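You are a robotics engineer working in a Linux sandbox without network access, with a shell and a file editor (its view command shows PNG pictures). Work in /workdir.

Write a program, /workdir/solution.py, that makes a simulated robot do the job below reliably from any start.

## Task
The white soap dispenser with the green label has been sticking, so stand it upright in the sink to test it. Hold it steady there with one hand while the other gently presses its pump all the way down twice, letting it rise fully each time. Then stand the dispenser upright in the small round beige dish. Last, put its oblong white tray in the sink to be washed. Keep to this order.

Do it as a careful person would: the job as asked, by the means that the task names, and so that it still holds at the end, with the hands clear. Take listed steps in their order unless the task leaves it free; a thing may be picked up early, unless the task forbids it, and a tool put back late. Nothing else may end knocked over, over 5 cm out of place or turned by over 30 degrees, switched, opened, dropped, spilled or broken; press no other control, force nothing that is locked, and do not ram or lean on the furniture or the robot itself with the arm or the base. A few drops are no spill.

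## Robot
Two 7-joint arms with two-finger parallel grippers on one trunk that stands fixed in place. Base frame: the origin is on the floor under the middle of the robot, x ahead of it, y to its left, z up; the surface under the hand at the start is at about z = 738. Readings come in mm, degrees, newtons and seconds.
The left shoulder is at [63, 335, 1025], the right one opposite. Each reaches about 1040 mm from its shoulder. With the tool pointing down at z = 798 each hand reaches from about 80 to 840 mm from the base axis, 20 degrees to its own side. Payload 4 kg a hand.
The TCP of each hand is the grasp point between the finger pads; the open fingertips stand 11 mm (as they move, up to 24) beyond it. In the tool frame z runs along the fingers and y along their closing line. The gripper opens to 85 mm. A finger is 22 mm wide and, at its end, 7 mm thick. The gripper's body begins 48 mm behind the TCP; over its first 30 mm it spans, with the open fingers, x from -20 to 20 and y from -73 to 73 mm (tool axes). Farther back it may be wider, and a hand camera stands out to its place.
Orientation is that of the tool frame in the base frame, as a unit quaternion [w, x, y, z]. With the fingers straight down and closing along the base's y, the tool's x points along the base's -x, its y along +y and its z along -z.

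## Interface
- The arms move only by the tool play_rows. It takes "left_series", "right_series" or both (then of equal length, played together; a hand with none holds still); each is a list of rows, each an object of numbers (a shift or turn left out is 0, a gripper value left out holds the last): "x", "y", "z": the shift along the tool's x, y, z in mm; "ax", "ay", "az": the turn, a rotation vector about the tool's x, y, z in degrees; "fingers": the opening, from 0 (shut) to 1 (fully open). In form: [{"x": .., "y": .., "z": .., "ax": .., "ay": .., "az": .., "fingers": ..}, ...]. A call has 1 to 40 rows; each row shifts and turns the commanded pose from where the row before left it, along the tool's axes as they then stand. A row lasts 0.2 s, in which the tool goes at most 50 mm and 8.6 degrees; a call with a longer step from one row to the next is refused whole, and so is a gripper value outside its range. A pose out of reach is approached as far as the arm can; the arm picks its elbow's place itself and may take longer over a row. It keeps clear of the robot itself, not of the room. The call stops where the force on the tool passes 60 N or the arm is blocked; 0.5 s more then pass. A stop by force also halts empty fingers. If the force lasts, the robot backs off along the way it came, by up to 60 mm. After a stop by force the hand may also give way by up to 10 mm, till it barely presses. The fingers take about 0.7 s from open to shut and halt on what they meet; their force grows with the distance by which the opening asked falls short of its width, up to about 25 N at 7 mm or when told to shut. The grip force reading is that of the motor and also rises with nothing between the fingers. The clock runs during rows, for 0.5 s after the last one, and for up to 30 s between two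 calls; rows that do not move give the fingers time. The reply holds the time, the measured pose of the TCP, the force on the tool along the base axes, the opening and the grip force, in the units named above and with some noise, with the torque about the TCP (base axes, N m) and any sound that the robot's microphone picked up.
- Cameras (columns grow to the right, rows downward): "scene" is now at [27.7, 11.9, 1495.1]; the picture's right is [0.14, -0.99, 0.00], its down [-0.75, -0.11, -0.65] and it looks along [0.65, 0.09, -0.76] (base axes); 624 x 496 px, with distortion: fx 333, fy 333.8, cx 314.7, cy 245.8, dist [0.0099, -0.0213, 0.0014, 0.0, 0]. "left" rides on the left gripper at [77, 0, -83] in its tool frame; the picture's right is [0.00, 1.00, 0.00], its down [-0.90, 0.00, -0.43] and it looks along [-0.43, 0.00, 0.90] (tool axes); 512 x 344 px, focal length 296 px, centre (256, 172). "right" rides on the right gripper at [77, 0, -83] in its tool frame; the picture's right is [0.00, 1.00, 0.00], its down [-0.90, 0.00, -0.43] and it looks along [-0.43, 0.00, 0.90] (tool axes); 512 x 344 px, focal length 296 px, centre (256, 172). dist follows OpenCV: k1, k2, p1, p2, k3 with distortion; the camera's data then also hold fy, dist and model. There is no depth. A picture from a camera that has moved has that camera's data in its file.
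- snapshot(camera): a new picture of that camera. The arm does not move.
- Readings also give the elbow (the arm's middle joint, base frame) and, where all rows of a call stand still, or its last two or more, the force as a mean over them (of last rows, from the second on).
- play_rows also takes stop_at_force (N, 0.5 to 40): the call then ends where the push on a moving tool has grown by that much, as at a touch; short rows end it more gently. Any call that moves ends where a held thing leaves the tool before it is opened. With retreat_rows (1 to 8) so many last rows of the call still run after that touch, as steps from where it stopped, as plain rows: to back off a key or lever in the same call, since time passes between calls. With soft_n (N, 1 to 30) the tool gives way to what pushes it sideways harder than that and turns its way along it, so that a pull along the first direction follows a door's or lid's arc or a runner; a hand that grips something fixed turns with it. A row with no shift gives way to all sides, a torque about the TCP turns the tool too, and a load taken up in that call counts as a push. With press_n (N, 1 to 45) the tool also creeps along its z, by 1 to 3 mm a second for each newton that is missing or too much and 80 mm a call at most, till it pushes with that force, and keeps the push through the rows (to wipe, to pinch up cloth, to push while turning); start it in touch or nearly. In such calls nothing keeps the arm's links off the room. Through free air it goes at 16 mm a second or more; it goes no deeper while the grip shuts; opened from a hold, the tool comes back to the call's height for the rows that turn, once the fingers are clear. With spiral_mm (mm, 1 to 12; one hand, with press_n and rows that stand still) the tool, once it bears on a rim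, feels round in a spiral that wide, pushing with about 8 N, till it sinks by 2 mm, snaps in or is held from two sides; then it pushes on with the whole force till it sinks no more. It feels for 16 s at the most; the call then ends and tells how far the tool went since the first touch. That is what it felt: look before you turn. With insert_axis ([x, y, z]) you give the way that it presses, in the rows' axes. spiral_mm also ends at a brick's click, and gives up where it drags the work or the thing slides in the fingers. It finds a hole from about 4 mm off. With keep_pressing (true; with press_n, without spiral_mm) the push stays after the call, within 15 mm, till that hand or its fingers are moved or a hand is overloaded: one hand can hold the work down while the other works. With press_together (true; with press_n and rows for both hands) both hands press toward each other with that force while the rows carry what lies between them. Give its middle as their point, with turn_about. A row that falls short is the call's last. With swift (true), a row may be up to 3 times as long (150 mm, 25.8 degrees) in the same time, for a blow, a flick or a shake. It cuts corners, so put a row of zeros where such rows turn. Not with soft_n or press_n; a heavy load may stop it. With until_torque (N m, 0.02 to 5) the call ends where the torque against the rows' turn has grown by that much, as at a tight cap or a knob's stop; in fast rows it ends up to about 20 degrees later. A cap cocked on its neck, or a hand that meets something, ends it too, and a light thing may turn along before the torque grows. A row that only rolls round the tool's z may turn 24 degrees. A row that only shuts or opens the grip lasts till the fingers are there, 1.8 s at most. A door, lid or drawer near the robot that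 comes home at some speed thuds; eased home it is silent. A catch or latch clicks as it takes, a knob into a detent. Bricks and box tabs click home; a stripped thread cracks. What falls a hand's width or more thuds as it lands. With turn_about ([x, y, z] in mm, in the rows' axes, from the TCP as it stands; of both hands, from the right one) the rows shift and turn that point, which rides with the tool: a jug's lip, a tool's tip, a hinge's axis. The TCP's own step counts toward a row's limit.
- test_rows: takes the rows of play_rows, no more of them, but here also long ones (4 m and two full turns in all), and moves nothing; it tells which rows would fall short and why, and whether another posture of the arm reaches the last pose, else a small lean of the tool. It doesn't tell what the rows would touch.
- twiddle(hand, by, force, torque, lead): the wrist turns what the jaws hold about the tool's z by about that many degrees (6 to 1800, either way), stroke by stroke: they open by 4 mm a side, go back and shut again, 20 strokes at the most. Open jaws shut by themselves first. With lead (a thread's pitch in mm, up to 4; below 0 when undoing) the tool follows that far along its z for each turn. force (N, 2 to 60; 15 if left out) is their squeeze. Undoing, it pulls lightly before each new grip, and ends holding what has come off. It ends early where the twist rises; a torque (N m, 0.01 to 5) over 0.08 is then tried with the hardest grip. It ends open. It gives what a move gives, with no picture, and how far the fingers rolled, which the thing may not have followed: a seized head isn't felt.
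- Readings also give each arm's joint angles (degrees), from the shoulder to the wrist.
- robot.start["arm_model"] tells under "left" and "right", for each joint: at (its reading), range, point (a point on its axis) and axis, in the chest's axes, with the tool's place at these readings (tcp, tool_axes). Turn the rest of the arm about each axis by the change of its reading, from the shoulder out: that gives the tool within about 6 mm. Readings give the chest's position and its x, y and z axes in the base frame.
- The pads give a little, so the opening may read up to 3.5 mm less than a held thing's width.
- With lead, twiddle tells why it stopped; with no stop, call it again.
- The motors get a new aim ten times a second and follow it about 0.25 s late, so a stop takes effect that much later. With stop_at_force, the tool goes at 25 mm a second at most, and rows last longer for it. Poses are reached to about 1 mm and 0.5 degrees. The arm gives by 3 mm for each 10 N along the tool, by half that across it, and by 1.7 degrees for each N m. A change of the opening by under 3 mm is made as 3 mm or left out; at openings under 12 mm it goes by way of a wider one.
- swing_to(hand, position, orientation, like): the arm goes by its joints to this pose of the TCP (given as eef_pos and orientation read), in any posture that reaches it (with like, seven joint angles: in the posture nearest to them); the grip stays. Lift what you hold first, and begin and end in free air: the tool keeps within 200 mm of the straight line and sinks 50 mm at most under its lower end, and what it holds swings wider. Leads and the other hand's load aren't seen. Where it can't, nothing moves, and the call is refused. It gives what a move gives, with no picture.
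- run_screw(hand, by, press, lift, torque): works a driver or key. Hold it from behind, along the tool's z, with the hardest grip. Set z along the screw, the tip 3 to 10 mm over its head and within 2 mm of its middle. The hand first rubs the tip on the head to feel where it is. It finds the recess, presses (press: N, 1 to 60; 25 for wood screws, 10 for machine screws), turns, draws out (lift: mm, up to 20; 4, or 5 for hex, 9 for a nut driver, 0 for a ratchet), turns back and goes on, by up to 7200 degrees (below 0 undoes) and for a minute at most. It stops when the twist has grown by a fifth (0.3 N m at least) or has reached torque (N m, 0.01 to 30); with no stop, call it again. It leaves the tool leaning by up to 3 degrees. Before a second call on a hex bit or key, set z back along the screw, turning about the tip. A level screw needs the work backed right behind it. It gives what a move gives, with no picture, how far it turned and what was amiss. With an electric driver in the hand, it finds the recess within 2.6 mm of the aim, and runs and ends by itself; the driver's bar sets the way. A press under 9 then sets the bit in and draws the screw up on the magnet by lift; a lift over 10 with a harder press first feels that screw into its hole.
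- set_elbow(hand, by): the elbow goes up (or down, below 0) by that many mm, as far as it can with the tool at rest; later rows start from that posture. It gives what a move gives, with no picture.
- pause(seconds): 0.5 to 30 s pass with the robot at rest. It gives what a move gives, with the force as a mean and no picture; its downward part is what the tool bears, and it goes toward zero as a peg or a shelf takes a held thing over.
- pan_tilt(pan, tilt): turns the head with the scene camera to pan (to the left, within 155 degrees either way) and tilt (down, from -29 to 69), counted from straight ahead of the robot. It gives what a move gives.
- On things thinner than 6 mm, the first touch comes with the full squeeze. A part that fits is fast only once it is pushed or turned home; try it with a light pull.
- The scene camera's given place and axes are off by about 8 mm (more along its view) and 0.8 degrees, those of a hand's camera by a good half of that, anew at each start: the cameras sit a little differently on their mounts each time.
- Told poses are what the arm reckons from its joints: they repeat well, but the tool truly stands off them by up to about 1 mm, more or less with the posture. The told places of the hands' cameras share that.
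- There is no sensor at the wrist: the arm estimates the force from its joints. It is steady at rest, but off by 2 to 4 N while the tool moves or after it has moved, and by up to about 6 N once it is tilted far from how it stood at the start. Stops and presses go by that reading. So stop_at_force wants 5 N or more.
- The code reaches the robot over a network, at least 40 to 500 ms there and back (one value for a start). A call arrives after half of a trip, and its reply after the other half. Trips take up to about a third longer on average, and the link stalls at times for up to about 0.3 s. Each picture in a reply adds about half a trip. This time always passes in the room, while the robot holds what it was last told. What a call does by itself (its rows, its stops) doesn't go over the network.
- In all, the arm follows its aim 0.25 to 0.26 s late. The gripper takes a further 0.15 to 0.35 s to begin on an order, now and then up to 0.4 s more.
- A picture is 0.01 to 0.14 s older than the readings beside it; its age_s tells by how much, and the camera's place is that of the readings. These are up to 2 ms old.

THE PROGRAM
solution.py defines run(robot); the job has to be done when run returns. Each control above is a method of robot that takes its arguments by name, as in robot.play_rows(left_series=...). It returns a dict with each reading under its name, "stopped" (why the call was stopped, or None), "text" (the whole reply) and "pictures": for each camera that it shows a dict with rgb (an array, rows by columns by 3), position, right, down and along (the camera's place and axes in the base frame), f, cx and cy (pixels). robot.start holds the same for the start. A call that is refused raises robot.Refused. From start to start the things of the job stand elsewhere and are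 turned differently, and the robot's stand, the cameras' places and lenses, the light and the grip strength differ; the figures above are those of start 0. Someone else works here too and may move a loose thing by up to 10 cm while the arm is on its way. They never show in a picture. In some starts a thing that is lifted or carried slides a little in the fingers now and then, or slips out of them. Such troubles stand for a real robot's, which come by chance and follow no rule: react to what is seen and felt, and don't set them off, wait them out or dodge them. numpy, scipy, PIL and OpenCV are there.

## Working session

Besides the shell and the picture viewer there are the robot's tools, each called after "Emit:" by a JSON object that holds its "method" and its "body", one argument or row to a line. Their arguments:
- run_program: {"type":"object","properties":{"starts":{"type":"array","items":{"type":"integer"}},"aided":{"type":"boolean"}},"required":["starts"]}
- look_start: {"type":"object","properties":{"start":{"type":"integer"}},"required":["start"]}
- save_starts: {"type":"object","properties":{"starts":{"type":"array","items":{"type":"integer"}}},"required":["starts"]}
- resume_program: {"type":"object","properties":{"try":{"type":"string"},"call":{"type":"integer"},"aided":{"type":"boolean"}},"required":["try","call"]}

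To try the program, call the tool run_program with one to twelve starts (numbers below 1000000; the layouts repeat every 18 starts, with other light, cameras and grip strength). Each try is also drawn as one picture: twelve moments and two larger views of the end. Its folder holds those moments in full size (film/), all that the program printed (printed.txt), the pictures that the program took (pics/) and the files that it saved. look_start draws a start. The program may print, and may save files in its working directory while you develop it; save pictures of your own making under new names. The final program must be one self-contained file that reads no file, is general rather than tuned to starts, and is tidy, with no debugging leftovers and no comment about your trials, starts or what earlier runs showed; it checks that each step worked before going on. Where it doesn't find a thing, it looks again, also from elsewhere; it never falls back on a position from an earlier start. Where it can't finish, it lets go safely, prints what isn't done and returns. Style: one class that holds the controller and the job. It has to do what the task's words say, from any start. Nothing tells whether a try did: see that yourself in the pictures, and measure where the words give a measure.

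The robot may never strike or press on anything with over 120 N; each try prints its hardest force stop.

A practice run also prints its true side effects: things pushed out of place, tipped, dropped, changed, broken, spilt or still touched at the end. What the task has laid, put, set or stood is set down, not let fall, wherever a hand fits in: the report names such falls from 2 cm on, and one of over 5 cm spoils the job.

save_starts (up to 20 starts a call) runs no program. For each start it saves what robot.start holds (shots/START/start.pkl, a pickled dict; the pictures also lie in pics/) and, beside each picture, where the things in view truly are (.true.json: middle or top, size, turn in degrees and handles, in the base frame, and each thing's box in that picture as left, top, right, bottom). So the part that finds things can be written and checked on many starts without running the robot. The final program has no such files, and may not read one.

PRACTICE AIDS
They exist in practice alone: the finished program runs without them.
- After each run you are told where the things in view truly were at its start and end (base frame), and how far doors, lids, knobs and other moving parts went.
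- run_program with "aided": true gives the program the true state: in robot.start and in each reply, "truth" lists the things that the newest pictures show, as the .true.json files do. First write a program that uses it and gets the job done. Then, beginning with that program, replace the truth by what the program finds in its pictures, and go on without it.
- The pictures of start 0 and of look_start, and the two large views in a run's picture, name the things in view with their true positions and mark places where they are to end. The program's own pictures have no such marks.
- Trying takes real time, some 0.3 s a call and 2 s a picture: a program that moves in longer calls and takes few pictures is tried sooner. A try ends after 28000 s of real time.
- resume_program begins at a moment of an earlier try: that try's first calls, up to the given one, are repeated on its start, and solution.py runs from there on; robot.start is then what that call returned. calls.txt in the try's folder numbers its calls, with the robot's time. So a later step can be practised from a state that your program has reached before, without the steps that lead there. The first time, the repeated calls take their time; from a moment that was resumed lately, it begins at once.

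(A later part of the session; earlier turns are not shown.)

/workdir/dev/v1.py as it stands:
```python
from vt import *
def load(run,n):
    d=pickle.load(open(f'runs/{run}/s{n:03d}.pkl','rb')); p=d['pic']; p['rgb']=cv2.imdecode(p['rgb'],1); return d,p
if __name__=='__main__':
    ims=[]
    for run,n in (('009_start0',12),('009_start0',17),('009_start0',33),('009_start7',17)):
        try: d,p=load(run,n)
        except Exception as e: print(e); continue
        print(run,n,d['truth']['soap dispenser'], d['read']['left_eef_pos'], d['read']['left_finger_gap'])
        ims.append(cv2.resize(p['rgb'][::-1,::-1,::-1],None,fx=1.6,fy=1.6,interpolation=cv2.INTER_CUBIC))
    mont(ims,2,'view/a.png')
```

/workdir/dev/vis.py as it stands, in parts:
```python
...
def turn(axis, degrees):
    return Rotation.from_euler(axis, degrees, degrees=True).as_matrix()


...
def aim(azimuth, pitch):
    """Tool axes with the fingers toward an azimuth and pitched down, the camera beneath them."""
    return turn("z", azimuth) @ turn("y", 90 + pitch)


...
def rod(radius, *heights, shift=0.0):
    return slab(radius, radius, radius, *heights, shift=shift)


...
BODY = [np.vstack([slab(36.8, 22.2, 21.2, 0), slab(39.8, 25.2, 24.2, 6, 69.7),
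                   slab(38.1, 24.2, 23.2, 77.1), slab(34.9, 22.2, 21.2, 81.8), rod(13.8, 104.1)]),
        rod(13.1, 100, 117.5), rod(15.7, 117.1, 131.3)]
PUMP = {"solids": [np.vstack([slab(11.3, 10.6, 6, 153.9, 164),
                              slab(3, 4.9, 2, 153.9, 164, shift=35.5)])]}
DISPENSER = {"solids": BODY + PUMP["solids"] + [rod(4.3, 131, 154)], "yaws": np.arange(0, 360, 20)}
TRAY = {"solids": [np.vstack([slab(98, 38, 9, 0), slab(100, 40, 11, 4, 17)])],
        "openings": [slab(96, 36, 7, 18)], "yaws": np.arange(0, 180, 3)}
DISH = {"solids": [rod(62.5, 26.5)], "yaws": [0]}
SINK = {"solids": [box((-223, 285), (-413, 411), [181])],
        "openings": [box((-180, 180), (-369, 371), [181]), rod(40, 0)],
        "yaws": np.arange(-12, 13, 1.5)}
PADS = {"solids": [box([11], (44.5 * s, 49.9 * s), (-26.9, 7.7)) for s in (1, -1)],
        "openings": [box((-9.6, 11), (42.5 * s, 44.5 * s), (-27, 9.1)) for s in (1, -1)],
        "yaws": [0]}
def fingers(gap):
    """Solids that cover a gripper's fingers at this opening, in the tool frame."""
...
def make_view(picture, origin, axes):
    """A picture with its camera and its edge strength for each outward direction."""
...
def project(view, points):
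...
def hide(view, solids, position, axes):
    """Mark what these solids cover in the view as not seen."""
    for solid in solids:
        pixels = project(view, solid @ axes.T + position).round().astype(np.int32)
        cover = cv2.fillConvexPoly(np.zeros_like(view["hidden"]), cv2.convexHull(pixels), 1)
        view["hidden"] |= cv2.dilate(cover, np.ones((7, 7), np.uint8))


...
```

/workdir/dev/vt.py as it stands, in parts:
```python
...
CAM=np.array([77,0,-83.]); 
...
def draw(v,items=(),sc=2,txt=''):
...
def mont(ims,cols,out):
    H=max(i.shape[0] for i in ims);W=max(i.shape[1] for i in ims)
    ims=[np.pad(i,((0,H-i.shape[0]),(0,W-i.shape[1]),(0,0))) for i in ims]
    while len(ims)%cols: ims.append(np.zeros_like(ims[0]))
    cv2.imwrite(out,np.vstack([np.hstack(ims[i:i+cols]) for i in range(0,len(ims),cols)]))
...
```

```bash
cd /workdir; cut -c1-190 runs/011_start0/log.txt | grep -v "play r 2" | sed -n 10,200p
```

```text
6 snap left
   SEE disp 6 [753.4, 75.8, 923.9] tilt 0 yaw 93 score 0.85 seen 1.00 ERR [3.4, 0.8, 0.9] yaw 3 tilt 0
7 play l 6 10.3 [643.8, 75.9, 1141.1] F [0.2, 1.3, 0.3] gap 58.3 q [46, 17, 9, 98, 69, 33, 91]  
8 snap left
   SEE disp 8 [751.4, 75.0, 924.3] tilt 0 yaw 90 score 0.90 seen 0.67 ERR [1.4, 0.0, 1.3] yaw 0 tilt 0
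9 play l 4 12.2 [691.9, 75.0, 1097.5] F [-1.0, 0.6, 1.0] gap 58.3 q [44, 24, 12, 96, 77, 26, 83]  
10 snap left
   SEE disp 10 [749.3, 74.9, 925.1] tilt 0 yaw 89 score 0.93 seen 0.66 ERR [-0.7, -0.1, 2.1] yaw -1 tilt 0
11 play l 2 13.8 [710.2, 74.0, 1065.2] F [0.2, 1.1, 1.8] gap 58.3 q [44, 28, 15, 96, 84, 23, 74]  
12 snap left
   SEE disp 12 [749.7, 75.1, 924.6] tilt 0 yaw 89 score 0.90 seen 0.74 ERR [-0.3, 0.1, 1.6] yaw -1 tilt 0
13 play l 5 16.1 [749.8, 75.2, 1042.2] F [-0.4, 0.6, 2.3] gap 58.3 q [41, 34, 15, 91, 83, 20, 75]  
14 play l 1 17.4 [749.5, 75.2, 1042.7] F [-0.2, 0.3, 2.2] gap 30.4 q [41, 34, 15, 91, 83, 20, 75]  
15 play l 6 19.5 [749.6, 76.4, 1092.3] F [0.6, -0.2, -1.9] gap 30.4 q [36, 30, 8, 86, 70, 25, 92]  
16 snap left
   SEE disp 16 [748.7, 75.4, 973.7] tilt 0 yaw 90 score 0.88 seen 0.36 ERR [-1.3, -0.6, 1.7] yaw 0 tilt 0
   SEE disp 16 [738.7, 74.9, 974.8] tilt 9 yaw 87 score 0.60 seen 0.39 ERR [-11.3, -1.1, 2.8] yaw -3 tilt 0
17 play l 19 24.4 [597.3, -48.5, 911.8] F [1.1, 1.4, -2.0] gap 30.4 q [48, 40, 0, 113, 132, 39, 23]  
18 snap left
   SEE disp 18 [597.1, -47.9, 788.3] tilt 1 yaw 74 score 0.90 seen 0.39 ERR [0.1, 0.1, 1.3] yaw 6 tilt 1
   SEE disp 18 [592.5, -46.4, 788.8] tilt 4 yaw 70 score 0.72 seen 0.41 ERR [-4.5, 1.6, 1.8] yaw 2 tilt 1
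19 play l 21 29.5 [596.5, -48.4, 862.9] F [1.4, 1.0, 0.0] gap 30.4 q [47, 47, -2, 113, 137, 45, 17]  20 (left hand): the force on the tool changed by as muc 
20 play l 1 30.6 [596.5, -48.5, 862.9] F [0.9, 0.7, -0.3] gap 42.5 q [47, 47, -2, 113, 137, 45, 17]  
21 play l 1 31.4 [596.8, -48.6, 856.8] F [0.9, 1.0, 0.2] gap 42.5 q [46, 48, -2, 113, 138, 46, 16]  
22 play l 1 32.8 [596.7, -48.6, 856.6] F [0.9, 1.0, 0.3] gap 58.3 q [46, 48, -2, 113, 138, 46, 16]  
23 play l 5 34.4 [558.3, -38.8, 877.1] F [1.2, 1.2, 1.0] gap 58.3 q [49, 44, -3, 119, 135, 48, 16]  
24 snap left
   SEE disp 24 [596.7, -48.2, 739.3] tilt 0 yaw 73 score 0.80 seen 0.75 ERR [0.7, -0.2, 1.3] yaw 5 tilt 0
25 play l 1 35.9 [559.4, -38.2, 879.7] F [1.6, 0.6, -0.2] gap 58.3 q [49, 43, -3, 119, 134, 48, 17]  
26 snap left
   SEE disp 26 [596.6, -48.2, 739.6] tilt 0 yaw 73 score 0.80 seen 0.74 ERR [0.6, -0.2, 1.6] yaw 5 tilt 0
27 play l 5 38.1 [596.9, -46.6, 857.1] F [0.6, 1.3, 1.5] gap 58.3 q [46, 48, -2, 113, 136, 45, 18]  
28 play l 1 39.7 [596.1, -47.3, 857.6] F [0.7, 1.3, 1.1] gap 29.9 q [46, 48, -2, 113, 136, 45, 18]  
29 play r 12 42.9 [596.5, -47.5, 1001.2] F [-1.3, -0.4, -0.4] gap 0.0 q [31, 44, 8, 49, -5, 87, 95]  
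30 play r 3 44.0 [596.3, -47.4, 961.3] F [-0.8, 1.0, 2.2] gap 0.0 q [31, 45, 7, 55, -6, 80, 95]  
31 snap right
   SEE pump 31 [595.3, -47.5, 738.0] tilt 0 yaw 68 score 0.86 seen 0.79 ERR [-0.7, -0.5, 0.0] yaw 0 tilt 0
32 play r 4 46.1 [596.1, -47.3, 930.6] F [-1.7, 0.8, 2.6] gap 0.0 q [31, 46, 7, 59, -5, 76, 95]  
50 play r 10 65.5 [596.3, -47.5, 930.5] F [-1.1, 0.4, -0.6] gap 0.0 q [31, 46, 8, 59, -6, 76, 96]  
51 play r 4 66.9 [595.7, -47.1, 961.6] F [-1.2, 0.0, -1.0] gap 0.0 q [31, 45, 8, 55, -5, 80, 95]  
52 paus l 0 68.5 [596.5, -47.1, 857.3] F [1.3, 2.0, 1.4] gap 29.9 q [47, 48, -2, 112, 136, 45, 18]  
53 snap right
   SEE pump 53 [595.3, -47.5, 737.6] tilt 0 yaw 68 score 0.84 seen 0.78 ERR [-0.7, -0.5, -0.4] yaw -0 tilt 0
54 play r 4 70.3 [596.0, -46.8, 929.6] F [-1.2, 1.2, 1.1] gap 0.0 q [31, 46, 7, 59, -5, 76, 95]  
71 play r 10 88.7 [595.9, -46.7, 928.8] F [-0.7, -0.2, -0.7] gap 0.0 q [31, 46, 8, 59, -6, 76, 96]  
72 play r 5 90.3 [595.8, -47.2, 962.4] F [-0.7, 1.4, -1.4] gap 0.0 q [31, 45, 7, 55, -5, 80, 95]  
73 paus l 0 91.9 [596.2, -47.5, 857.4] F [1.1, 1.1, 2.3] gap 29.9 q [46, 48, -2, 113, 136, 46, 17]  
74 snap right
   SEE pump 74 [595.3, -47.5, 736.9] tilt 0 yaw 68 score 0.80 seen 0.80 ERR [-0.7, -0.5, -1.1] yaw -0 tilt 0
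75 play r 14 95.8 [379.0, -279.9, 1219.7] F [0.3, 0.5, 1.2] gap 0.0 q [12, 3, 4, 72, 0, 106, 162]  
76 play l 6 97.7 [596.6, -46.9, 908.0] F [1.0, -0.3, -1.6] gap 29.9 q [48, 41, 0, 112, 131, 40, 23]  
77 snap left
   SEE disp 77 [595.9, -43.4, 771.6] tilt 2 yaw 69 score 0.81 seen 0.42 ERR [0.9, 1.6, 2.6] yaw 6 tilt 1
   SEE disp 77 [588.2, -41.4, 772.4] tilt 8 yaw 67 score 0.69 seen 0.46 ERR [-6.8, 3.6, 3.4] yaw 4 tilt 1
78 play l 14 101.7 [597.6, -47.4, 876.6] F [0.8, 0.3, 0.7] gap 29.9 q [47, 45, -2, 113, 135, 44, 19]  14 (left hand): the force on the tool changed by as muc 
79 play l 1 102.9 [596.6, -47.6, 875.7] F [0.6, 0.1, -1.9] gap 42.0 q [47, 45, -2, 113, 135, 44, 19]  
80 play l 3 104.2 [597.7, -46.9, 858.4] F [1.0, 2.0, 0.6] gap 42.5 q [46, 48, -2, 113, 136, 46, 17]  
81 play l 1 105.4 [597.6, -46.9, 858.2] F [0.8, 1.2, 0.1] gap 58.3 q [46, 48, -2, 113, 136, 46, 17]  
82 play l 5 107.0 [560.2, -37.6, 879.9] F [1.2, 0.9, 0.5] gap 58.3 q [48, 43, -3, 119, 135, 48, 17]  
83 snap left
   SEE disp 83 [596.0, -38.2, 739.7] tilt 0 yaw 60 score 0.79 seen 0.70 ERR [1.0, -0.2, 1.7] yaw -1 tilt 0
##### Trying to stand the dispenser in the dish: the dispenser slid down in the fingers.
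84 play l 1 108.4 [557.7, -28.5, 879.8] F [0.5, 1.0, -0.3] gap 58.3 q [48, 43, -4, 120, 135, 49, 16]  
85 snap left
   SEE disp 85 [595.6, -38.3, 739.9] tilt 0 yaw 60 score 0.81 seen 0.75 ERR [0.6, -0.3, 1.9] yaw -1 tilt 0
86 play l 5 110.6 [596.5, -38.6, 857.8] F [-0.7, 0.2, 1.1] gap 58.3 q [45, 47, -3, 114, 138, 46, 16]  
87 play l 1 112.5 [596.1, -38.6, 857.7] F [-1.1, 0.3, 1.2] gap 30.4 q [45, 47, -3, 114, 138, 46, 16]  
88 play l 6 114.2 [595.2, -38.2, 907.5] F [0.1, 1.1, -0.6] gap 30.4 q [47, 40, -1, 114, 133, 40, 22]  
89 snap left
   SEE disp 89 [595.0, -38.2, 789.2] tilt 0 yaw 69 score 0.91 seen 0.38 ERR [1.0, -0.2, 1.2] yaw 8 tilt 0
90 play l 29 121.2 [438.5, 345.4, 1101.5] F [-1.8, -2.4, -1.0] gap 30.4 q [53, 2, 11, 124, 65, 72, 57]  
91 snap left
   SEE disp 91 [438.5, 343.3, 982.0] tilt 1 yaw 131 score 0.87 seen 0.38 ERR [0.5, -0.7, 2.0] yaw 5 tilt 0
   SEE disp 91 [433.0, 339.5, 982.7] tilt 5 yaw 119 score 0.74 seen 0.38 ERR [-5.0, -4.5, 2.7] yaw -7 tilt 0
   SEE dish 91 [421.9, 496.5, 914.9] tilt 0 yaw 0 score 0.89 seen 0.32 ERR [0.9, -0.5, -0.1] yaw -35 tilt 0
92 play l 7 124.0 [418.9, 257.2, 1128.9] F [-2.5, -0.1, 0.3] gap 30.4 q [64, 8, 9, 113, 57, 85, 58]  
93 snap left
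   SEE disp 93 [417.8, 256.8, 1009.4] tilt 0 yaw 126 score 0.82 seen 0.38 ERR [-0.2, -0.2, 1.4] yaw -0 tilt 0
   SEE disp 93 [412.4, 252.5, 1010.3] tilt 5 yaw 116 score 0.71 seen 0.39 ERR [-5.6, -4.5, 2.3] yaw -10 tilt 0
   SEE disp 93 [402.3, 225.3, 1016.8] tilt 19 yaw 127 score 0.54 seen 0.35 ERR [-15.7, -31.7, 8.8] yaw 1 tilt 0
   SEE dish 93 [420.9, 494.9, 915.2] tilt 0 yaw 0 score 0.94 seen 0.55 ERR [-0.1, -2.1, 0.2] yaw -35 tilt 0
94 play l 13 127.9 [463.4, 434.4, 1078.3] F [-2.9, -1.8, 0.5] gap 30.4 q [43, 18, 24, 111, 55, 73, 57]  
95 snap left
   SEE disp 95 [462.5, 431.2, 959.2] tilt 1 yaw 151 score 0.81 seen 0.38 ERR [-0.5, -1.8, 2.2] yaw -4 tilt 0
   SEE disp 95 [457.0, 422.0, 960.8] tilt 7 yaw 151 score 0.56 seen 0.38 ERR [-6.0, -11.0, 3.8] yaw -4 tilt 0
   SEE dish 95 [423.0, 495.9, 915.0] tilt 0 yaw 0 score 0.96 seen 0.16 ERR [2.0, -1.1, 0.0] yaw -35 tilt 0
96 play l 7 130.6 [423.9, 498.4, 1078.4] F [-3.7, -1.7, -1.1] gap 30.4 q [40, 11, 27, 120, 62, 68, 55]  
97 play l 16 134.1 [423.9, 498.7, 1042.0] F [-3.8, -2.0, 2.7] gap 30.4 q [38, 16, 26, 124, 64, 64, 48]  15 (left hand): the force on the tool changed by as muc 
98 snap left
   SEE disp 98 [424.7, 496.4, 922.6] tilt 1 yaw 158 score 0.86 seen 0.38 ERR [0.7, -0.6, 1.6] yaw 3 tilt 0
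   SEE disp 98 [421.9, 490.6, 923.4] tilt 6 yaw 147 score 0.78 seen 0.39 ERR [-2.1, -6.4, 2.4] yaw -8 tilt 0
   SEE dish 98 [422.2, 496.6, 914.2] tilt 0 yaw 0 score 0.95 seen 0.11 ERR [1.2, -0.4, -0.8] yaw -35 tilt 0
99 play l 1 135.8 [423.9, 498.7, 1042.0] F [-3.7, -1.6, 2.0] gap 42.5 q [38, 16, 26, 124, 64, 64, 48]  
100 play l 1 136.6 [424.0, 498.7, 1038.9] F [-3.7, -1.2, 2.4] gap 42.5 q [38, 16, 26, 124, 64, 63, 48]  
101 play l 1 137.7 [423.9, 498.7, 1039.0] F [-3.7, -1.3, 2.5] gap 58.3 q [38, 16, 26, 124, 64, 63, 48]  
102 play l 5 139.3 [415.6, 460.4, 1061.3] F [-4.0, -1.0, 2.6] gap 58.3 q [43, 14, 23, 121, 59, 71, 50]  
103 snap left
   SEE disp 103 [424.2, 497.7, 922.3] tilt 0 yaw 157 score 0.91 seen 0.75 ERR [0.2, 0.7, 1.3] yaw 2 tilt 0
104 play l 8 142.2 [399.4, 390.4, 1140.5] F [-2.9, -1.8, 1.0] gap 58.3 q [44, 2, 21, 101, 39, 87, 74]  
105 snap left
   SEE disp 105 [424.1, 496.4, 922.7] tilt 0 yaw 156 score 0.95 seen 1.00 ERR [0.1, -0.6, 1.7] yaw 1 tilt 0
   SEE dish 105 [421.3, 496.2, 914.6] tilt 0 yaw 0 score 0.93 seen 0.72 ERR [0.3, -0.8, -0.4] yaw -35 tilt 0
106 play l 33 150.2 [472.6, 111.8, 1079.5] F [-0.6, 0.2, 0.2] gap 58.3 q [59, 26, 56, 77, -26, 88, -85]  
107 play l 6 152.1 [605.2, 73.9, 1080.7] F [-2.2, -0.2, 1.0] gap 18.5 q [74, 42, 70, 71, -16, 66, -110]  
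108 snap left
   SEE tray 108 [750.3, 30.5, 921.5] tilt 0 yaw 90 score 0.81 seen 0.66 ERR [0.3, 0.5, 2.5] yaw 0 tilt 0
109 play l 6 155.8 [688.7, 40.0, 1034.9] F [-1.1, -0.8, 1.3] gap 18.5 q [39, 51, 48, 38, -38, 87, -101]  
110 snap left
   SEE tray 110 [750.1, 30.7, 920.6] tilt 0 yaw 90 score 0.84 seen 0.70 ERR [0.1, 0.7, 1.6] yaw 0 tilt 0
111 play l 3 157.6 [697.6, 36.9, 991.1] F [0.4, 0.0, 0.3] gap 18.5 q [40, 53, 47, 44, -39, 81, -98]  
112 snap left
   SEE tray 112 [749.8, 31.8, 921.3] tilt 0 yaw 90 score 0.76 seen 0.60 ERR [-0.2, 1.8, 2.3] yaw 0 tilt 0
113 play l 1 158.9 [701.6, 35.3, 972.1] F [0.1, 0.1, 0.7] gap 18.5 q [40, 54, 46, 44, -39, 79, -99]  
114 snap left
   SEE tray 114 [749.3, 37.5, 924.8] tilt 0 yaw 90 score 0.79 seen 0.55 ERR [-0.7, 7.5, 5.8] yaw 0 tilt 0
115 play l 9 161.7 [706.6, 39.1, 947.3] F [-0.3, 0.7, 0.9] gap 18.5 q [40, 55, 48, 48, -41, 76, -96]  
116 play l 1 162.9 [706.3, 39.1, 947.8] F [-0.4, 0.4, 2.3] gap 4.0 q [40, 55, 48, 48, -41, 76, -96]  
117 play l 5 164.5 [706.9, 40.1, 987.4] F [-0.6, -0.5, -0.1] gap 4.0 q [38, 54, 48, 41, -40, 82, -98]  
118 play l 22 169.4 [482.7, 21.3, 805.4] F [-0.7, 0.6, -2.3] gap 4.4 q [58, 48, 42, 93, -44, 54, -89]  
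119 play l 16 172.7 [482.9, 21.2, 776.0] F [-0.8, 1.2, 0.3] gap 4.0 q [58, 51, 41, 94, -48, 51, -86]  13 (left hand): the force on the tool changed by as muc 
120 play l 6 173.8 [483.0, 20.9, 776.0] F [-0.5, 1.0, -0.4] gap 4.0 q [58, 51, 41, 94, -48, 51, -86]  3 (left hand): the force on the tool changed by as much 
121 play l 1 175.0 [483.0, 20.8, 776.0] F [-0.8, 0.5, -0.3] gap 18.0 q [58, 51, 41, 94, -48, 51, -87]  
122 play l 6 176.8 [482.3, 28.2, 855.5] F [-0.5, -0.1, 0.9] gap 18.0 q [60, 44, 46, 92, -40, 59, -92]  
123 play l 6 178.8 [482.7, 22.1, 1050.8] F [-1.7, -0.9, 0.3] gap 18.0 q [70, 42, 59, 60, -20, 94, -112]  
124 snap left
   SEE tray 124 [522.7, 11.6, 739.3] tilt 0 yaw 90 score 0.91 seen 0.73 ERR [1.7, -0.4, 1.3] yaw 0 tilt 0
##### The job is done.
```

```bash
cd /workdir; cut -c1-190 runs/011_start7/log.txt | sed -n '/^7[4-9] /,/^91 /p'
```

```text
74 paus l 0 114.1 [607.9, -67.3, 856.9] F [-0.5, 2.2, -3.0] gap 30.4 q [48, 49, -1, 109, 134, 43, 19]  
75 snap right
   SEE pump 75 [607.7, -67.0, 737.9] tilt 0 yaw -101 score 0.84 seen 0.58 ERR [-0.3, 0.0, -0.1] yaw -0 tilt 0
76 play r 14 118.6 [379.9, -279.9, 1220.5] F [1.3, -0.1, 0.8] gap 0.0 q [13, 3, 5, 72, 0, 106, 162]  
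77 play l 6 120.7 [607.4, -67.7, 906.5] F [-0.6, 2.0, -6.9] gap 30.4 q [49, 42, 1, 108, 129, 38, 26]  
78 snap left
   SEE disp 78 [606.4, -67.8, 788.6] tilt 1 yaw -101 score 0.95 seen 0.33 ERR [-1.6, 0.2, 1.6] yaw 0 tilt 0
79 play l 24 127.3 [415.9, 154.2, 1100.5] F [-1.9, 0.1, -4.0] gap 30.0 q [73, 14, 7, 111, 58, 81, 55]  
80 snap left
   SEE disp 80 [415.7, 153.1, 981.0] tilt 0 yaw -50 score 0.92 seen 0.33 ERR [-0.3, -0.9, 2.0] yaw -2 tilt 0
   SEE disp 80 [413.5, 151.6, 981.2] tilt 3 yaw -49 score 0.86 seen 0.32 ERR [-2.5, -2.4, 2.2] yaw -1 tilt 0
   SEE dish 80 [422.6, 323.9, 914.9] tilt 0 yaw 0 score 0.88 seen 0.26 ERR [0.6, -0.1, -0.1] yaw -103 tilt 0
81 play l 7 130.8 [377.8, 72.2, 1130.3] F [-2.5, 1.2, -4.6] gap 30.0 q [80, 19, 5, 96, 53, 93, 59]  
82 snap left
   SEE disp 82 [376.7, 70.8, 1010.4] tilt 1 yaw -50 score 0.93 seen 0.32 ERR [-1.3, -1.2, 1.4] yaw -2 tilt 0
   SEE disp 82 [374.6, 69.2, 1010.5] tilt 3 yaw -48 score 0.88 seen 0.34 ERR [-3.4, -2.8, 1.5] yaw 0 tilt 0
   SEE dish 82 [422.3, 321.6, 915.2] tilt 0 yaw 0 score 0.92 seen 0.53 ERR [0.3, -2.4, 0.2] yaw -103 tilt 0
83 play l 14 135.4 [455.0, 255.3, 1078.6] F [-4.0, -1.2, -2.3] gap 30.0 q [60, 25, 18, 100, 48, 86, 53]  
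84 snap left
   SEE disp 84 [455.7, 253.9, 959.0] tilt 1 yaw -16 score 0.93 seen 0.32 ERR [0.7, -1.1, 2.0] yaw -1 tilt 1
   SEE disp 84 [454.6, 250.9, 959.2] tilt 3 yaw -14 score 0.89 seen 0.33 ERR [-0.4, -4.1, 2.2] yaw 1 tilt 1
   SEE dish 84 [418.1, 318.0, 914.9] tilt 0 yaw 0 score 0.79 seen 0.12 ERR [-3.9, -6.0, -0.1] yaw -103 tilt 0
##### Trying to stand the dispenser in the dish: the dish has moved.
85 play l 7 138.8 [412.9, 157.0, 1100.7] F [-2.7, 1.6, -4.0] gap 30.0 q [73, 14, 7, 110, 56, 82, 55]  
86 snap left
   SEE disp 86 [412.6, 155.6, 980.6] tilt 0 yaw -47 score 0.92 seen 0.32 ERR [-0.4, -1.4, 1.6] yaw -1 tilt 1
   SEE disp 86 [410.5, 153.4, 980.8] tilt 3 yaw -46 score 0.84 seen 0.33 ERR [-2.5, -3.6, 1.8] yaw 0 tilt 1
   SEE dish 86 [423.0, 323.7, 914.9] tilt 0 yaw 0 score 0.89 seen 0.28 ERR [1.0, -0.3, -0.1] yaw -103 tilt 0
87 play l 7 142.5 [379.3, 73.8, 1129.9] F [-2.7, 1.7, -3.8] gap 30.0 q [80, 21, 6, 95, 52, 94, 58]  
88 snap left
   SEE disp 88 [378.5, 73.2, 1009.9] tilt 1 yaw -47 score 0.91 seen 0.33 ERR [-0.5, -0.8, 1.9] yaw -2 tilt 0
   SEE disp 88 [376.1, 70.1, 1010.3] tilt 5 yaw -48 score 0.73 seen 0.35 ERR [-2.9, -3.9, 2.3] yaw -3 tilt 0
   SEE dish 88 [421.4, 322.1, 915.4] tilt 0 yaw 0 score 0.92 seen 0.58 ERR [-0.6, -1.9, 0.4] yaw -103 tilt 0
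89 play l 14 147.3 [452.8, 256.0, 1078.2] F [-3.6, -1.2, -2.7] gap 30.0 q [59, 24, 16, 100, 48, 87, 53]  
90 snap left
   SEE disp 90 [453.1, 254.1, 958.4] tilt 1 yaw -16 score 0.93 seen 0.32 ERR [0.1, -0.9, 1.4] yaw -1 tilt 0
   SEE disp 90 [452.1, 251.3, 958.7] tilt 3 yaw -14 score 0.88 seen 0.33 ERR [-0.9, -3.7, 1.7] yaw 1 tilt 0
   SEE dish 90 [419.7, 318.2, 914.8] tilt 0 yaw 0 score 0.78 seen 0.12 ERR [-2.3, -5.8, -0.2] yaw -103 tilt 0
##### Trying to stand the dispenser in the dish: the dish has moved.
91 play l 7 150.9 [413.5, 157.2, 1100.8] F [-2.9, 1.0, -3.5] gap 30.0 q [73, 14, 7, 110, 56, 83, 54]  
```

View /workdir/runs/011_start0/film.png

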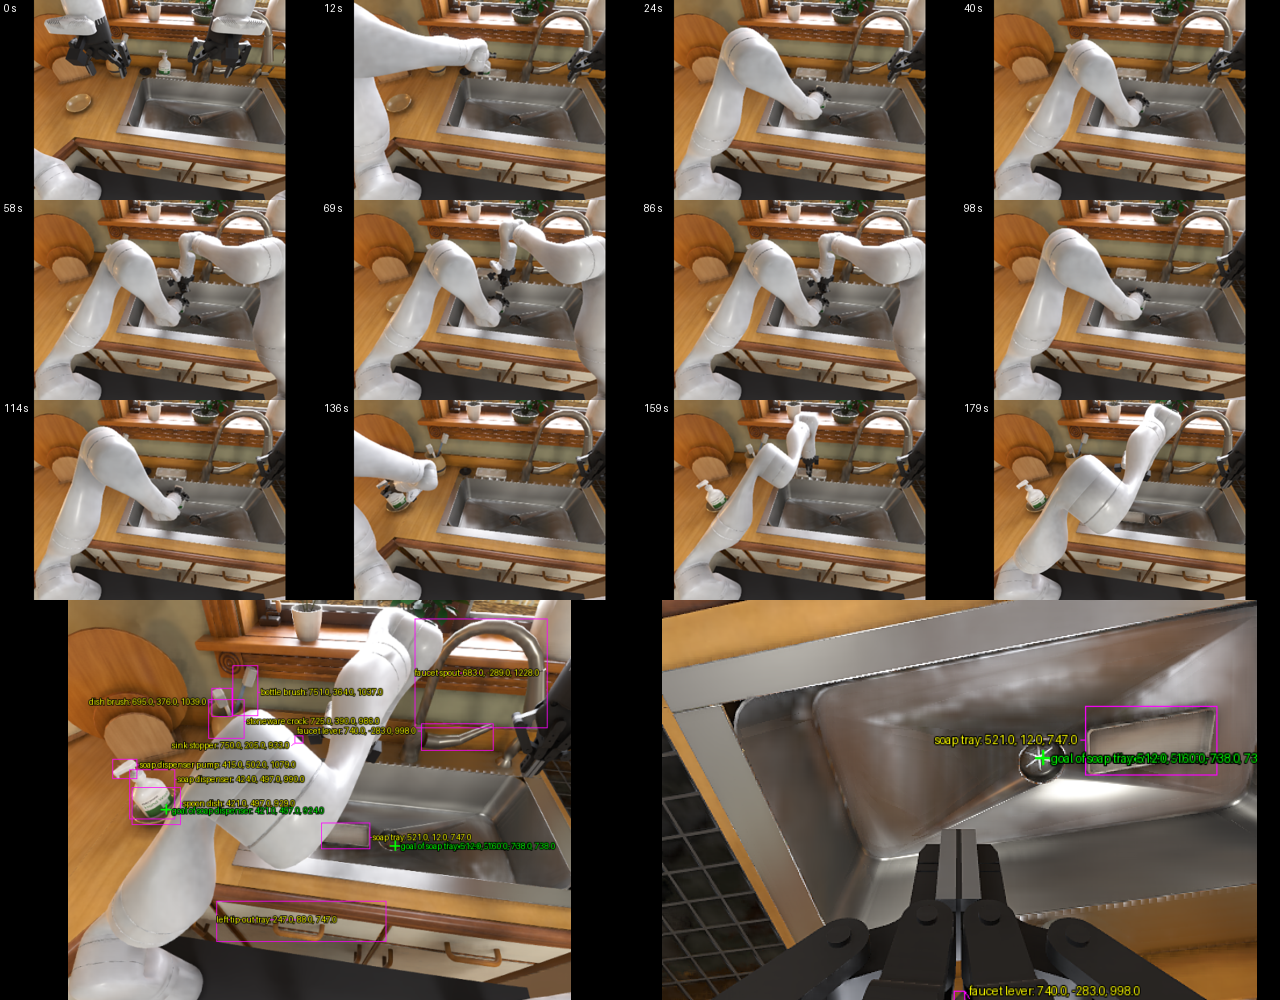

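```bash
cd /workdir; cat > dev/show.py <<'E'
from v1 import *
SH={'disp':DISPENSER,'tray':TRAY,'dish':DISH,'sink':SINK,'pads':PADS,'pump':PUMP}
def shot(run,n,sc=1.3):
    fits=pickle.load(open(f'runs/{run}/fits.pkl','rb')); d,p=load(run,n)
    fs=[f for f in fits if f[0]==n]
    if not fs:
        return cv2.resize(p['rgb'][:,:,::-1],None,fx=sc,fy=sc)
    v=make_view(p,fs[0][3],fs[0][4]); H=v['hidden'].shape
    best={}
    for f in fs:
        if f[1] not in best or f[2]['merit']>best[f[1]][2]['merit']: best[f[1]]=f
    v['hidden']=np.unpackbits(fs[-1][5])[:H[0]*H[1]].reshape(H)
    return draw(v,[(SH[k],f[2]) for k,f in best.items()],sc,f'{run} {n} '+' '.join('%s %.2f/%.2f'%(k,f[2]['score'],f[2]['seen']) for k,f in best.items()))
if __name__=='__main__':
    ims=[]
    for a in sys.argv[1:]:
        run,ns=a.split(':')
        ims+=[shot(run,int(n)) for n in ns.split(',')]
    mont(ims,min(3,len(ims)),'view/a.png')
E
python3 dev/show.py 011_start7:80,82,84 011_start0:95,98,105 011_start0:108,112,114
```

```text
(no output)
```

View /workdir/view/a.png

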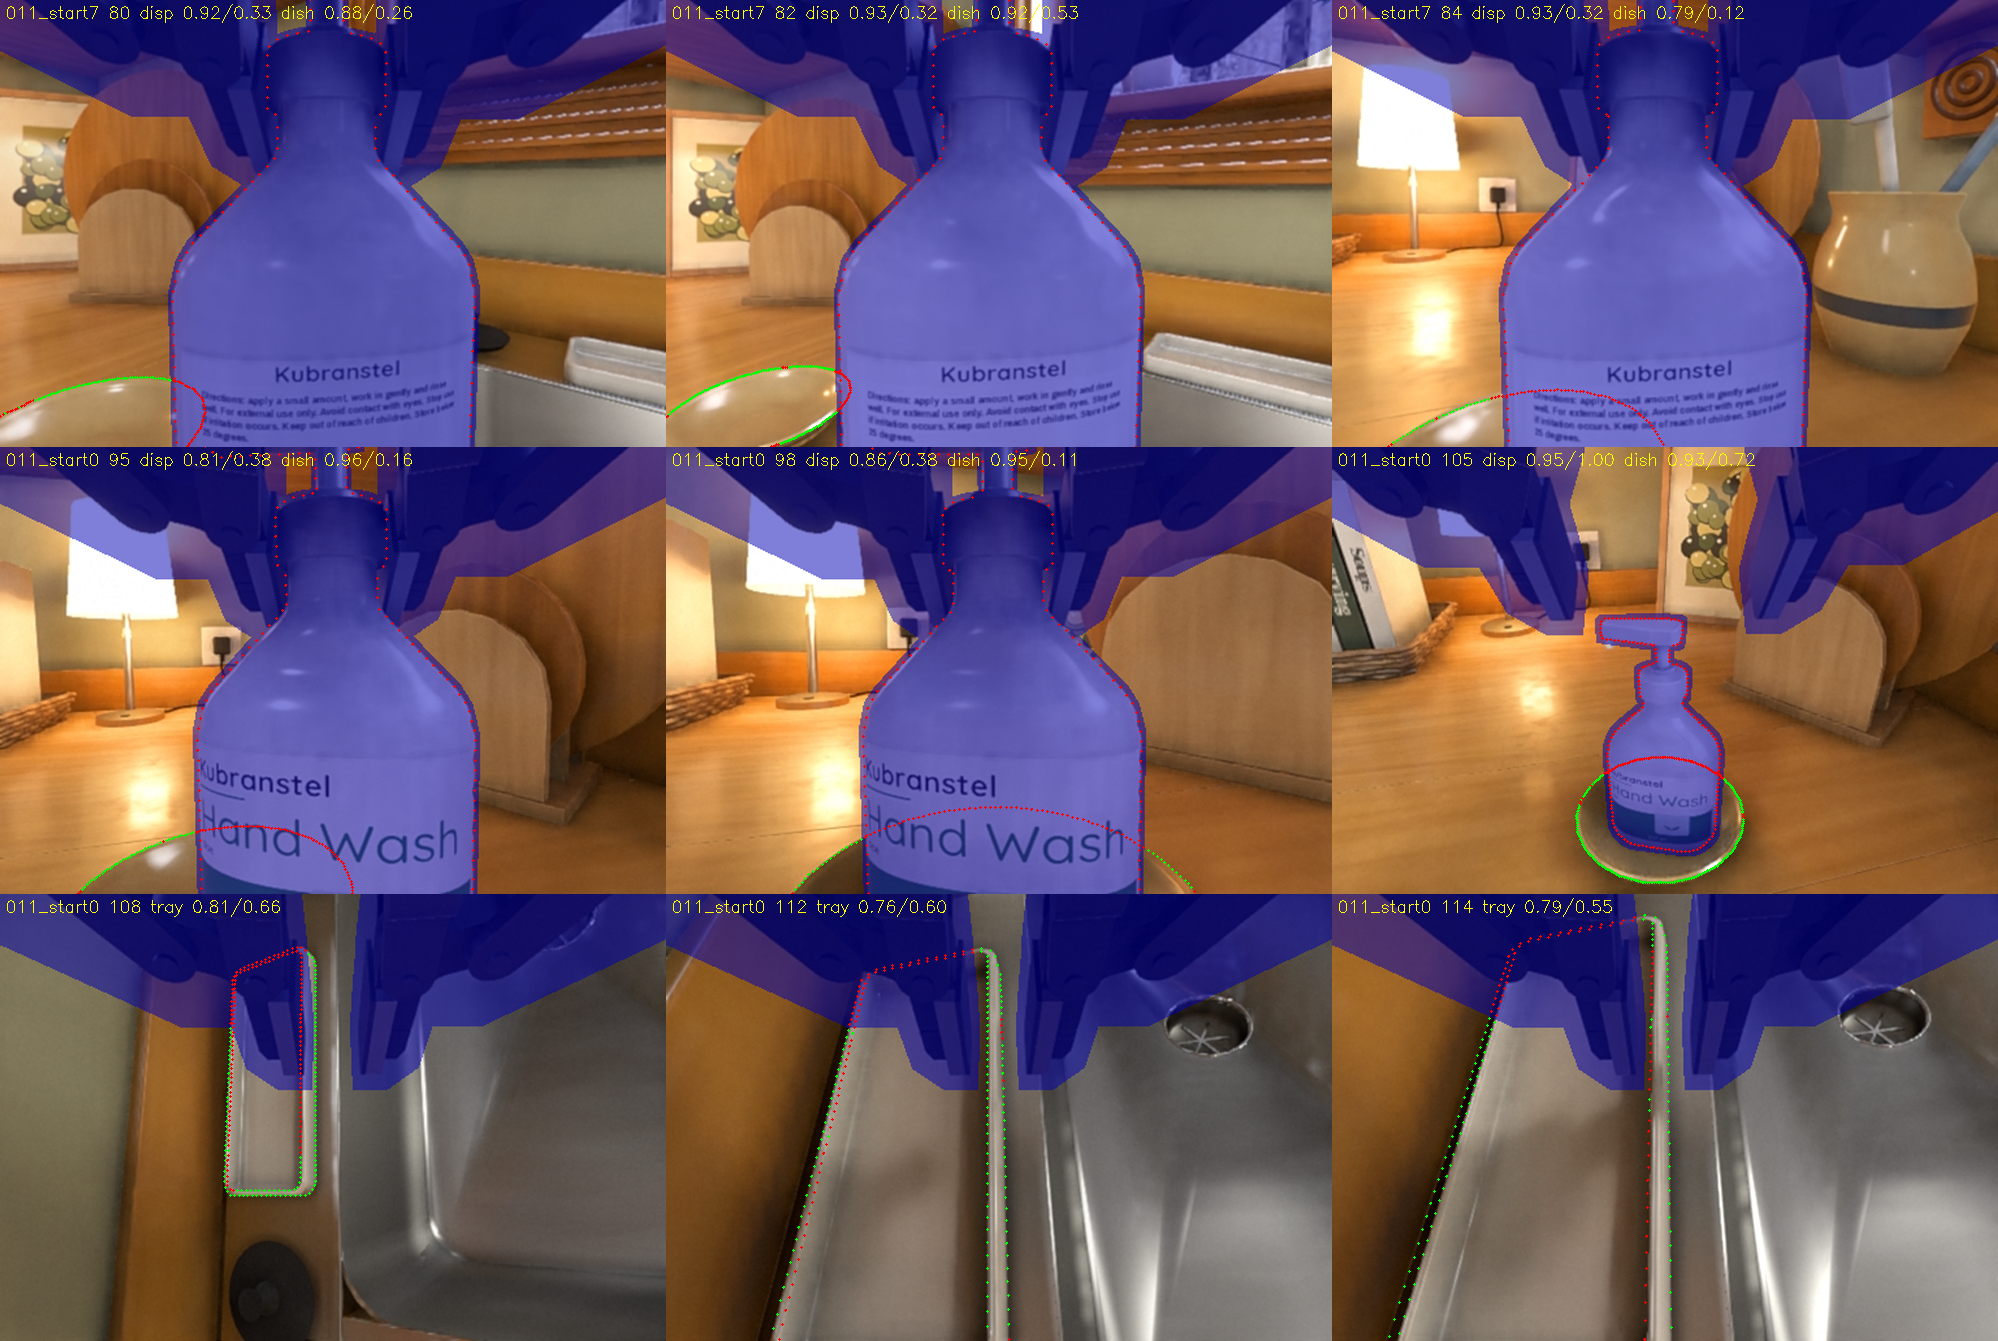

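```bash
cd /workdir; cat > dev/v3.py <<'E'
from v1 import *
d,p=load('011_start7',80)
def frac(back,side,z,az,pitch,off=(0,0)):
    P=np.array([-back,side,z],float); R=aim(az,pitch)
    v={'origin':P+R@CAM,'axes':R@CAX,'focal':np.array([296,296.]),'centre':np.array([256,172.]),'dist':None,'hidden':np.zeros((344,512),np.uint8)}
    hide(v,fingers(30),P,R); A=R@aim(0,30).T@turn('z',90); foot=P-118*A[:,2]; hide(v,DISPENSER['solids'],foot,A)
    pts=rod(62.5,26.5)+[off[0],off[1],915]; px=project(v,pts); ok=((px>2)&(px<[509,341])).all(1); ok[ok]=v['hidden'][tuple(px[ok].round().astype(int).T[::-1])]==0
    return ok.mean(), (BODY[0]@A.T+foot)[:,2].min()
for pitch in (40,45,50):
  for back,side,az in ((0,-90,0),(30,-80,0),(30,-110,0),(50,-90,0),(50,-110,0),(80,-110,0),(40,-40,-20),(60,-40,-25),(80,-20,-30),(100,-40,-25),(150,-60,-20),(200,-60,-20)):
    print(pitch,back,side,az,'seen %.2f low %.0f'%frac(back,side,1085,az,pitch),' moved:',[round(frac(back,side,1085,az,pitch,o)[0],2) for o in ((100,0),(-100,0),(0,100),(0,-100))])
E
python3 dev/v3.py; python3 - <<'E'
import json,glob
for s in range(18):
    T={}
    for c in ['scene','left','right']:
        for t in json.load(open(f'/workdir/shots/{s}/pics/000_{c}.true.json'))['things']: T[t['name']]=t
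    print(s,T['kitchen sink'].get('top',T['kitchen sink'].get('centre')),T['spoon dish']['centre'],T['soap dispenser']['centre'],T['soap dispenser']['yaw'],T['soap tray']['centre'],T['soap tray']['yaw'])
E
```

```text
40 0 -90 0 seen 0.21 low 965  moved: [np.float64(0.5), np.float64(0.0), np.float64(0.12), np.float64(0.0)]
40 30 -80 0 seen 0.21 low 965  moved: [np.float64(0.38), np.float64(0.0), np.float64(0.29), np.float64(0.08)]
40 30 -110 0 seen 0.21 low 965  moved: [np.float64(0.54), np.float64(0.0), np.float64(0.21), np.float64(0.04)]
40 50 -90 0 seen 0.29 low 965  moved: [np.float64(0.38), np.float64(0.0), np.float64(0.33), np.float64(0.04)]
40 50 -110 0 seen 0.25 low 965  moved: [np.float64(0.5), np.float64(0.0), np.float64(0.29), np.float64(0.04)]
40 80 -110 0 seen 0.42 low 965  moved: [np.float64(0.46), np.float64(0.21), np.float64(0.42), np.float64(0.0)]
40 40 -40 -20 seen 0.12 low 965  moved: [np.float64(0.42), np.float64(0.0), np.float64(0.21), np.float64(0.17)]
40 60 -40 -25 seen 0.21 low 965  moved: [np.float64(0.5), np.float64(0.0), np.float64(0.21), np.float64(0.17)]
40 80 -20 -30 seen 0.25 low 965  moved: [np.float64(0.46), np.float64(0.0), np.float64(0.29), np.float64(0.04)]
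40 100 -40 -25 seen 0.29 low 965  moved: [np.float64(0.5), np.float64(0.04), np.float64(0.33), np.float64(0.0)]
40 150 -60 -20 seen 0.54 low 965  moved: [np.float64(0.54), np.float64(0.25), np.float64(0.46), np.float64(0.0)]
40 200 -60 -20 seen 0.50 low 965  moved: [np.float64(0.54), np.float64(0.33), np.float64(0.54), np.float64(0.0)]
45 0 -90 0 seen 0.25 low 965  moved: [np.float64(0.46), np.float64(0.0), np.float64(0.21), np.float64(0.04)]
45 30 -80 0 seen 0.25 low 965  moved: [np.float64(0.38), np.float64(0.0), np.float64(0.38), np.float64(0.08)]
45 30 -110 0 seen 0.25 low 965  moved: [np.float64(0.54), np.float64(0.0), np.float64(0.29), np.float64(0.04)]
45 50 -90 0 seen 0.29 low 965  moved: [np.float64(0.38), np.float64(0.0), np.float64(0.42), np.float64(0.04)]
45 50 -110 0 seen 0.29 low 965  moved: [np.float64(0.5), np.float64(0.0), np.float64(0.38), np.float64(0.04)]
45 80 -110 0 seen 0.62 low 965  moved: [np.float64(0.42), np.float64(0.25), np.float64(0.46), np.float64(0.0)]
45 40 -40 -20 seen 0.17 low 965  moved: [np.float64(0.42), np.float64(0.0), np.float64(0.25), np.float64(0.21)]
45 60 -40 -25 seen 0.25 low 965  moved: [np.float64(0.5), np.float64(0.0), np.float64(0.29), np.float64(0.17)]
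45 80 -20 -30 seen 0.25 low 965  moved: [np.float64(0.5), np.float64(0.0), np.float64(0.33), np.float64(0.0)]
45 100 -40 -25 seen 0.38 low 965  moved: [np.float64(0.54), np.float64(0.04), np.float64(0.38), np.float64(0.0)]
45 150 -60 -20 seen 0.50 low 965  moved: [np.float64(0.54), np.float64(0.21), np.float64(0.5), np.float64(0.0)]
45 200 -60 -20 seen 0.54 low 965  moved: [np.float64(0.58), np.float64(0.42), np.float64(0.58), np.float64(0.0)]
50 0 -90 0 seen 0.21 low 967  moved: [np.float64(0.46), np.float64(0.0), np.float64(0.25), np.float64(0.04)]
50 30 -80 0 seen 0.29 low 967  moved: [np.float64(0.38), np.float64(0.0), np.float64(0.42), np.float64(0.12)]
50 30 -110 0 seen 0.29 low 967  moved: [np.float64(0.5), np.float64(0.0), np.float64(0.29), np.float64(0.08)]
50 50 -90 0 seen 0.33 low 967  moved: [np.float64(0.42), np.float64(0.17), np.float64(0.46), np.float64(0.0)]
50 50 -110 0 seen 0.29 low 967  moved: [np.float64(0.5), np.float64(0.17), np.float64(0.38), np.float64(0.0)]
50 80 -110 0 seen 0.58 low 967  moved: [np.float64(0.46), np.float64(0.21), np.float64(0.46), np.float64(0.0)]
50 40 -40 -20 seen 0.21 low 967  moved: [np.float64(0.42), np.float64(0.0), np.float64(0.33), np.float64(0.29)]
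50 60 -40 -25 seen 0.25 low 967  moved: [np.float64(0.46), np.float64(0.0), np.float64(0.29), np.float64(0.08)]
50 80 -20 -30 seen 0.33 low 967  moved: [np.float64(0.5), np.float64(0.0), np.float64(0.42), np.float64(0.0)]
50 100 -40 -25 seen 0.46 low 967  moved: [np.float64(0.58), np.float64(0.08), np.float64(0.46), np.float64(0.0)]
50 150 -60 -20 seen 0.50 low 967  moved: [np.float64(0.62), np.float64(0.25), np.float64(0.54), np.float64(0.0)]
50 200 -60 -20 seen 0.54 low 967  moved: [np.float64(0.71), np.float64(0.5), np.float64(0.62), np.float64(0.0)]
0 [512.0, -160.0, 738.0] [421.0, 497.0, 929.0] [750.0, 75.0, 991.0] -90.0 [750.0, 30.0, 928.0] 0.0
1 [562.0, -160.0, 738.0] [401.0, 488.0, 929.0] [800.0, 75.0, 991.0] -90.0 [800.0, 30.0, 928.0] 0.0
2 [512.0, -160.0, 738.0] [323.0, 481.0, 929.0] [736.0, 29.0, 991.0] -80.0 [744.0, -15.0, 928.0] 10.0
3 [562.0, -160.0, 738.0] [351.0, 421.0, 929.0] [800.0, 75.0, 991.0] -90.0 [800.0, 30.0, 928.0] 0.0
4 [512.0, -160.0, 738.0] [466.0, 431.0, 929.0] [743.0, -65.0, 991.0] 102.0 [734.0, -21.0, 928.0] -168.0
5 [562.0, -160.0, 738.0] [400.0, 428.0, 929.0] [800.0, 75.0, 991.0] -90.0 [800.0, 30.0, 928.0] 0.0
6 [562.0, -160.0, 738.0] [502.0, 617.0, 929.0] [800.0, 75.0, 991.0] -90.0 [800.0, 30.0, 928.0] 0.0
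7 [512.0, -160.0, 738.0] [422.0, 324.0, 929.0] [735.0, -32.0, 991.0] 90.0 [735.0, 13.0, 928.0] -180.0
8 [562.0, -160.0, 738.0] [371.0, 371.0, 929.0] [790.0, -89.0, 991.0] 85.0 [794.0, -44.0, 928.0] 175.0
9 [562.0, -160.0, 738.0] [380.0, 500.0, 929.0] [800.0, 75.0, 991.0] -90.0 [800.0, 30.0, 928.0] 0.0
10 [512.0, -160.0, 738.0] [382.0, 451.0, 929.0] [750.0, 75.0, 991.0] -90.0 [750.0, 30.0, 928.0] 0.0
11 [562.0, -160.0, 738.0] [505.0, 543.0, 929.0] [800.0, 75.0, 991.0] -90.0 [800.0, 30.0, 928.0] 0.0
12 [512.0, -160.0, 738.0] [422.0, 357.0, 929.0] [747.0, -34.0, 991.0] 96.0 [742.0, 11.0, 928.0] -174.0
13 [562.0, -160.0, 738.0] [478.0, 508.0, 929.0] [800.0, 75.0, 991.0] -90.0 [800.0, 30.0, 928.0] 0.0
14 [562.0, -160.0, 738.0] [496.0, 535.0, 929.0] [800.0, 75.0, 991.0] -90.0 [800.0, 30.0, 928.0] 0.0
15 [562.0, -160.0, 738.0] [531.0, 430.0, 929.0] [800.0, 75.0, 991.0] -90.0 [800.0, 30.0, 928.0] 0.0
16 [562.0, -160.0, 738.0] [502.0, 418.0, 929.0] [800.0, 75.0, 991.0] -90.0 [800.0, 30.0, 928.0] 0.0
17 [512.0, -160.0, 738.0] [491.0, 358.0, 929.0] [750.0, 75.0, 991.0] -90.0 [750.0, 30.0, 928.0] 0.0
```

```bash
cd /workdir; cat > dev/v3.py <<'E'
from v1 import *
def mk(back,side,z,az,pitch):
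    P=np.array([-back,side,z],float); R=aim(az,pitch)
    v={'origin':P+R@CAM,'axes':R@CAX,'focal':np.array([296,296.]),'centre':np.array([256,172.]),'dist':None,'hidden':np.zeros((344,512),np.uint8)}
    hide(v,fingers(30),P,R); A=R@aim(0,30).T@turn('z',90); foot=P-118*A[:,2]; hide(v,DISPENSER['solids'],foot,A); return v
a=np.radians(np.arange(0,360,5)); ring=np.column_stack([62.5*np.cos(a),62.5*np.sin(a),np.full(len(a),941.5)])
def frac(v,off):
    px=project(v,ring+[off[0],off[1],0]); ok=((px>2)&(px<[509,341])).all(1); ok[ok]=v['hidden'][tuple(px[ok].round().astype(int).T[::-1])]==0
    return ok.mean()
offs=[(x,y) for x in range(-120,121,20) for y in range(-120,121,20) if x*x+y*y<=120**2]
near=[(x,y) for x in (-15,0,15) for y in (-15,0,15)]
res=[]
for back in (100,115,130,145):
  for side in (-50,-65,-80):
    for az in (-10,-20,-30):
      v=mk(back,side,1090,az,45); res.append((min(frac(v,o) for o in near),frac(v,(0,0)),back,side,az))
for r in sorted(res)[::-1][:10]: print(np.array(r)*[100,100,1,1,1])
C={}
for back in (130,180,230,270):
  for side in (-100,-60,-20,20):
    for az in (-40,-25,-10,10,25,40):
      v=mk(back,side,1100,az,45); C[back,side,az]=np.array([frac(v,o) for o in offs])>.45
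cov=np.array([frac(mk(130,-65,1090,-20,45),o) for o in offs])>.45; print(cov.mean())
for k in range(4):
    b=max(C,key=lambda k:(C[k]|cov).sum()); cov|=C[b]; print(b,cov.mean())
E
python3 dev/v3.py
```

```text
[ 54.2  62.5 145.  -80.  -20. ]
[ 50.   59.7 145.  -50.  -30. ]
[ 47.2  54.2 130.  -65.  -20. ]
[ 45.8  54.2 145.  -65.  -20. ]
[ 43.1  68.1 145.  -65.  -30. ]
[ 43.1  55.6 145.  -80.  -30. ]
[ 43.1  51.4 115.  -80.  -10. ]
[ 41.7  62.5 130.  -80.  -20. ]
[ 40.3  50.  130.  -80.  -10. ]
[ 40.3  48.6 145.  -80.  -10. ]
0.34513274336283184
(270, -60, -40) 0.8672566371681416
(230, -100, -10) 0.9646017699115044
(180, 20, 10) 1.0
(130, -100, -40) 1.0
```

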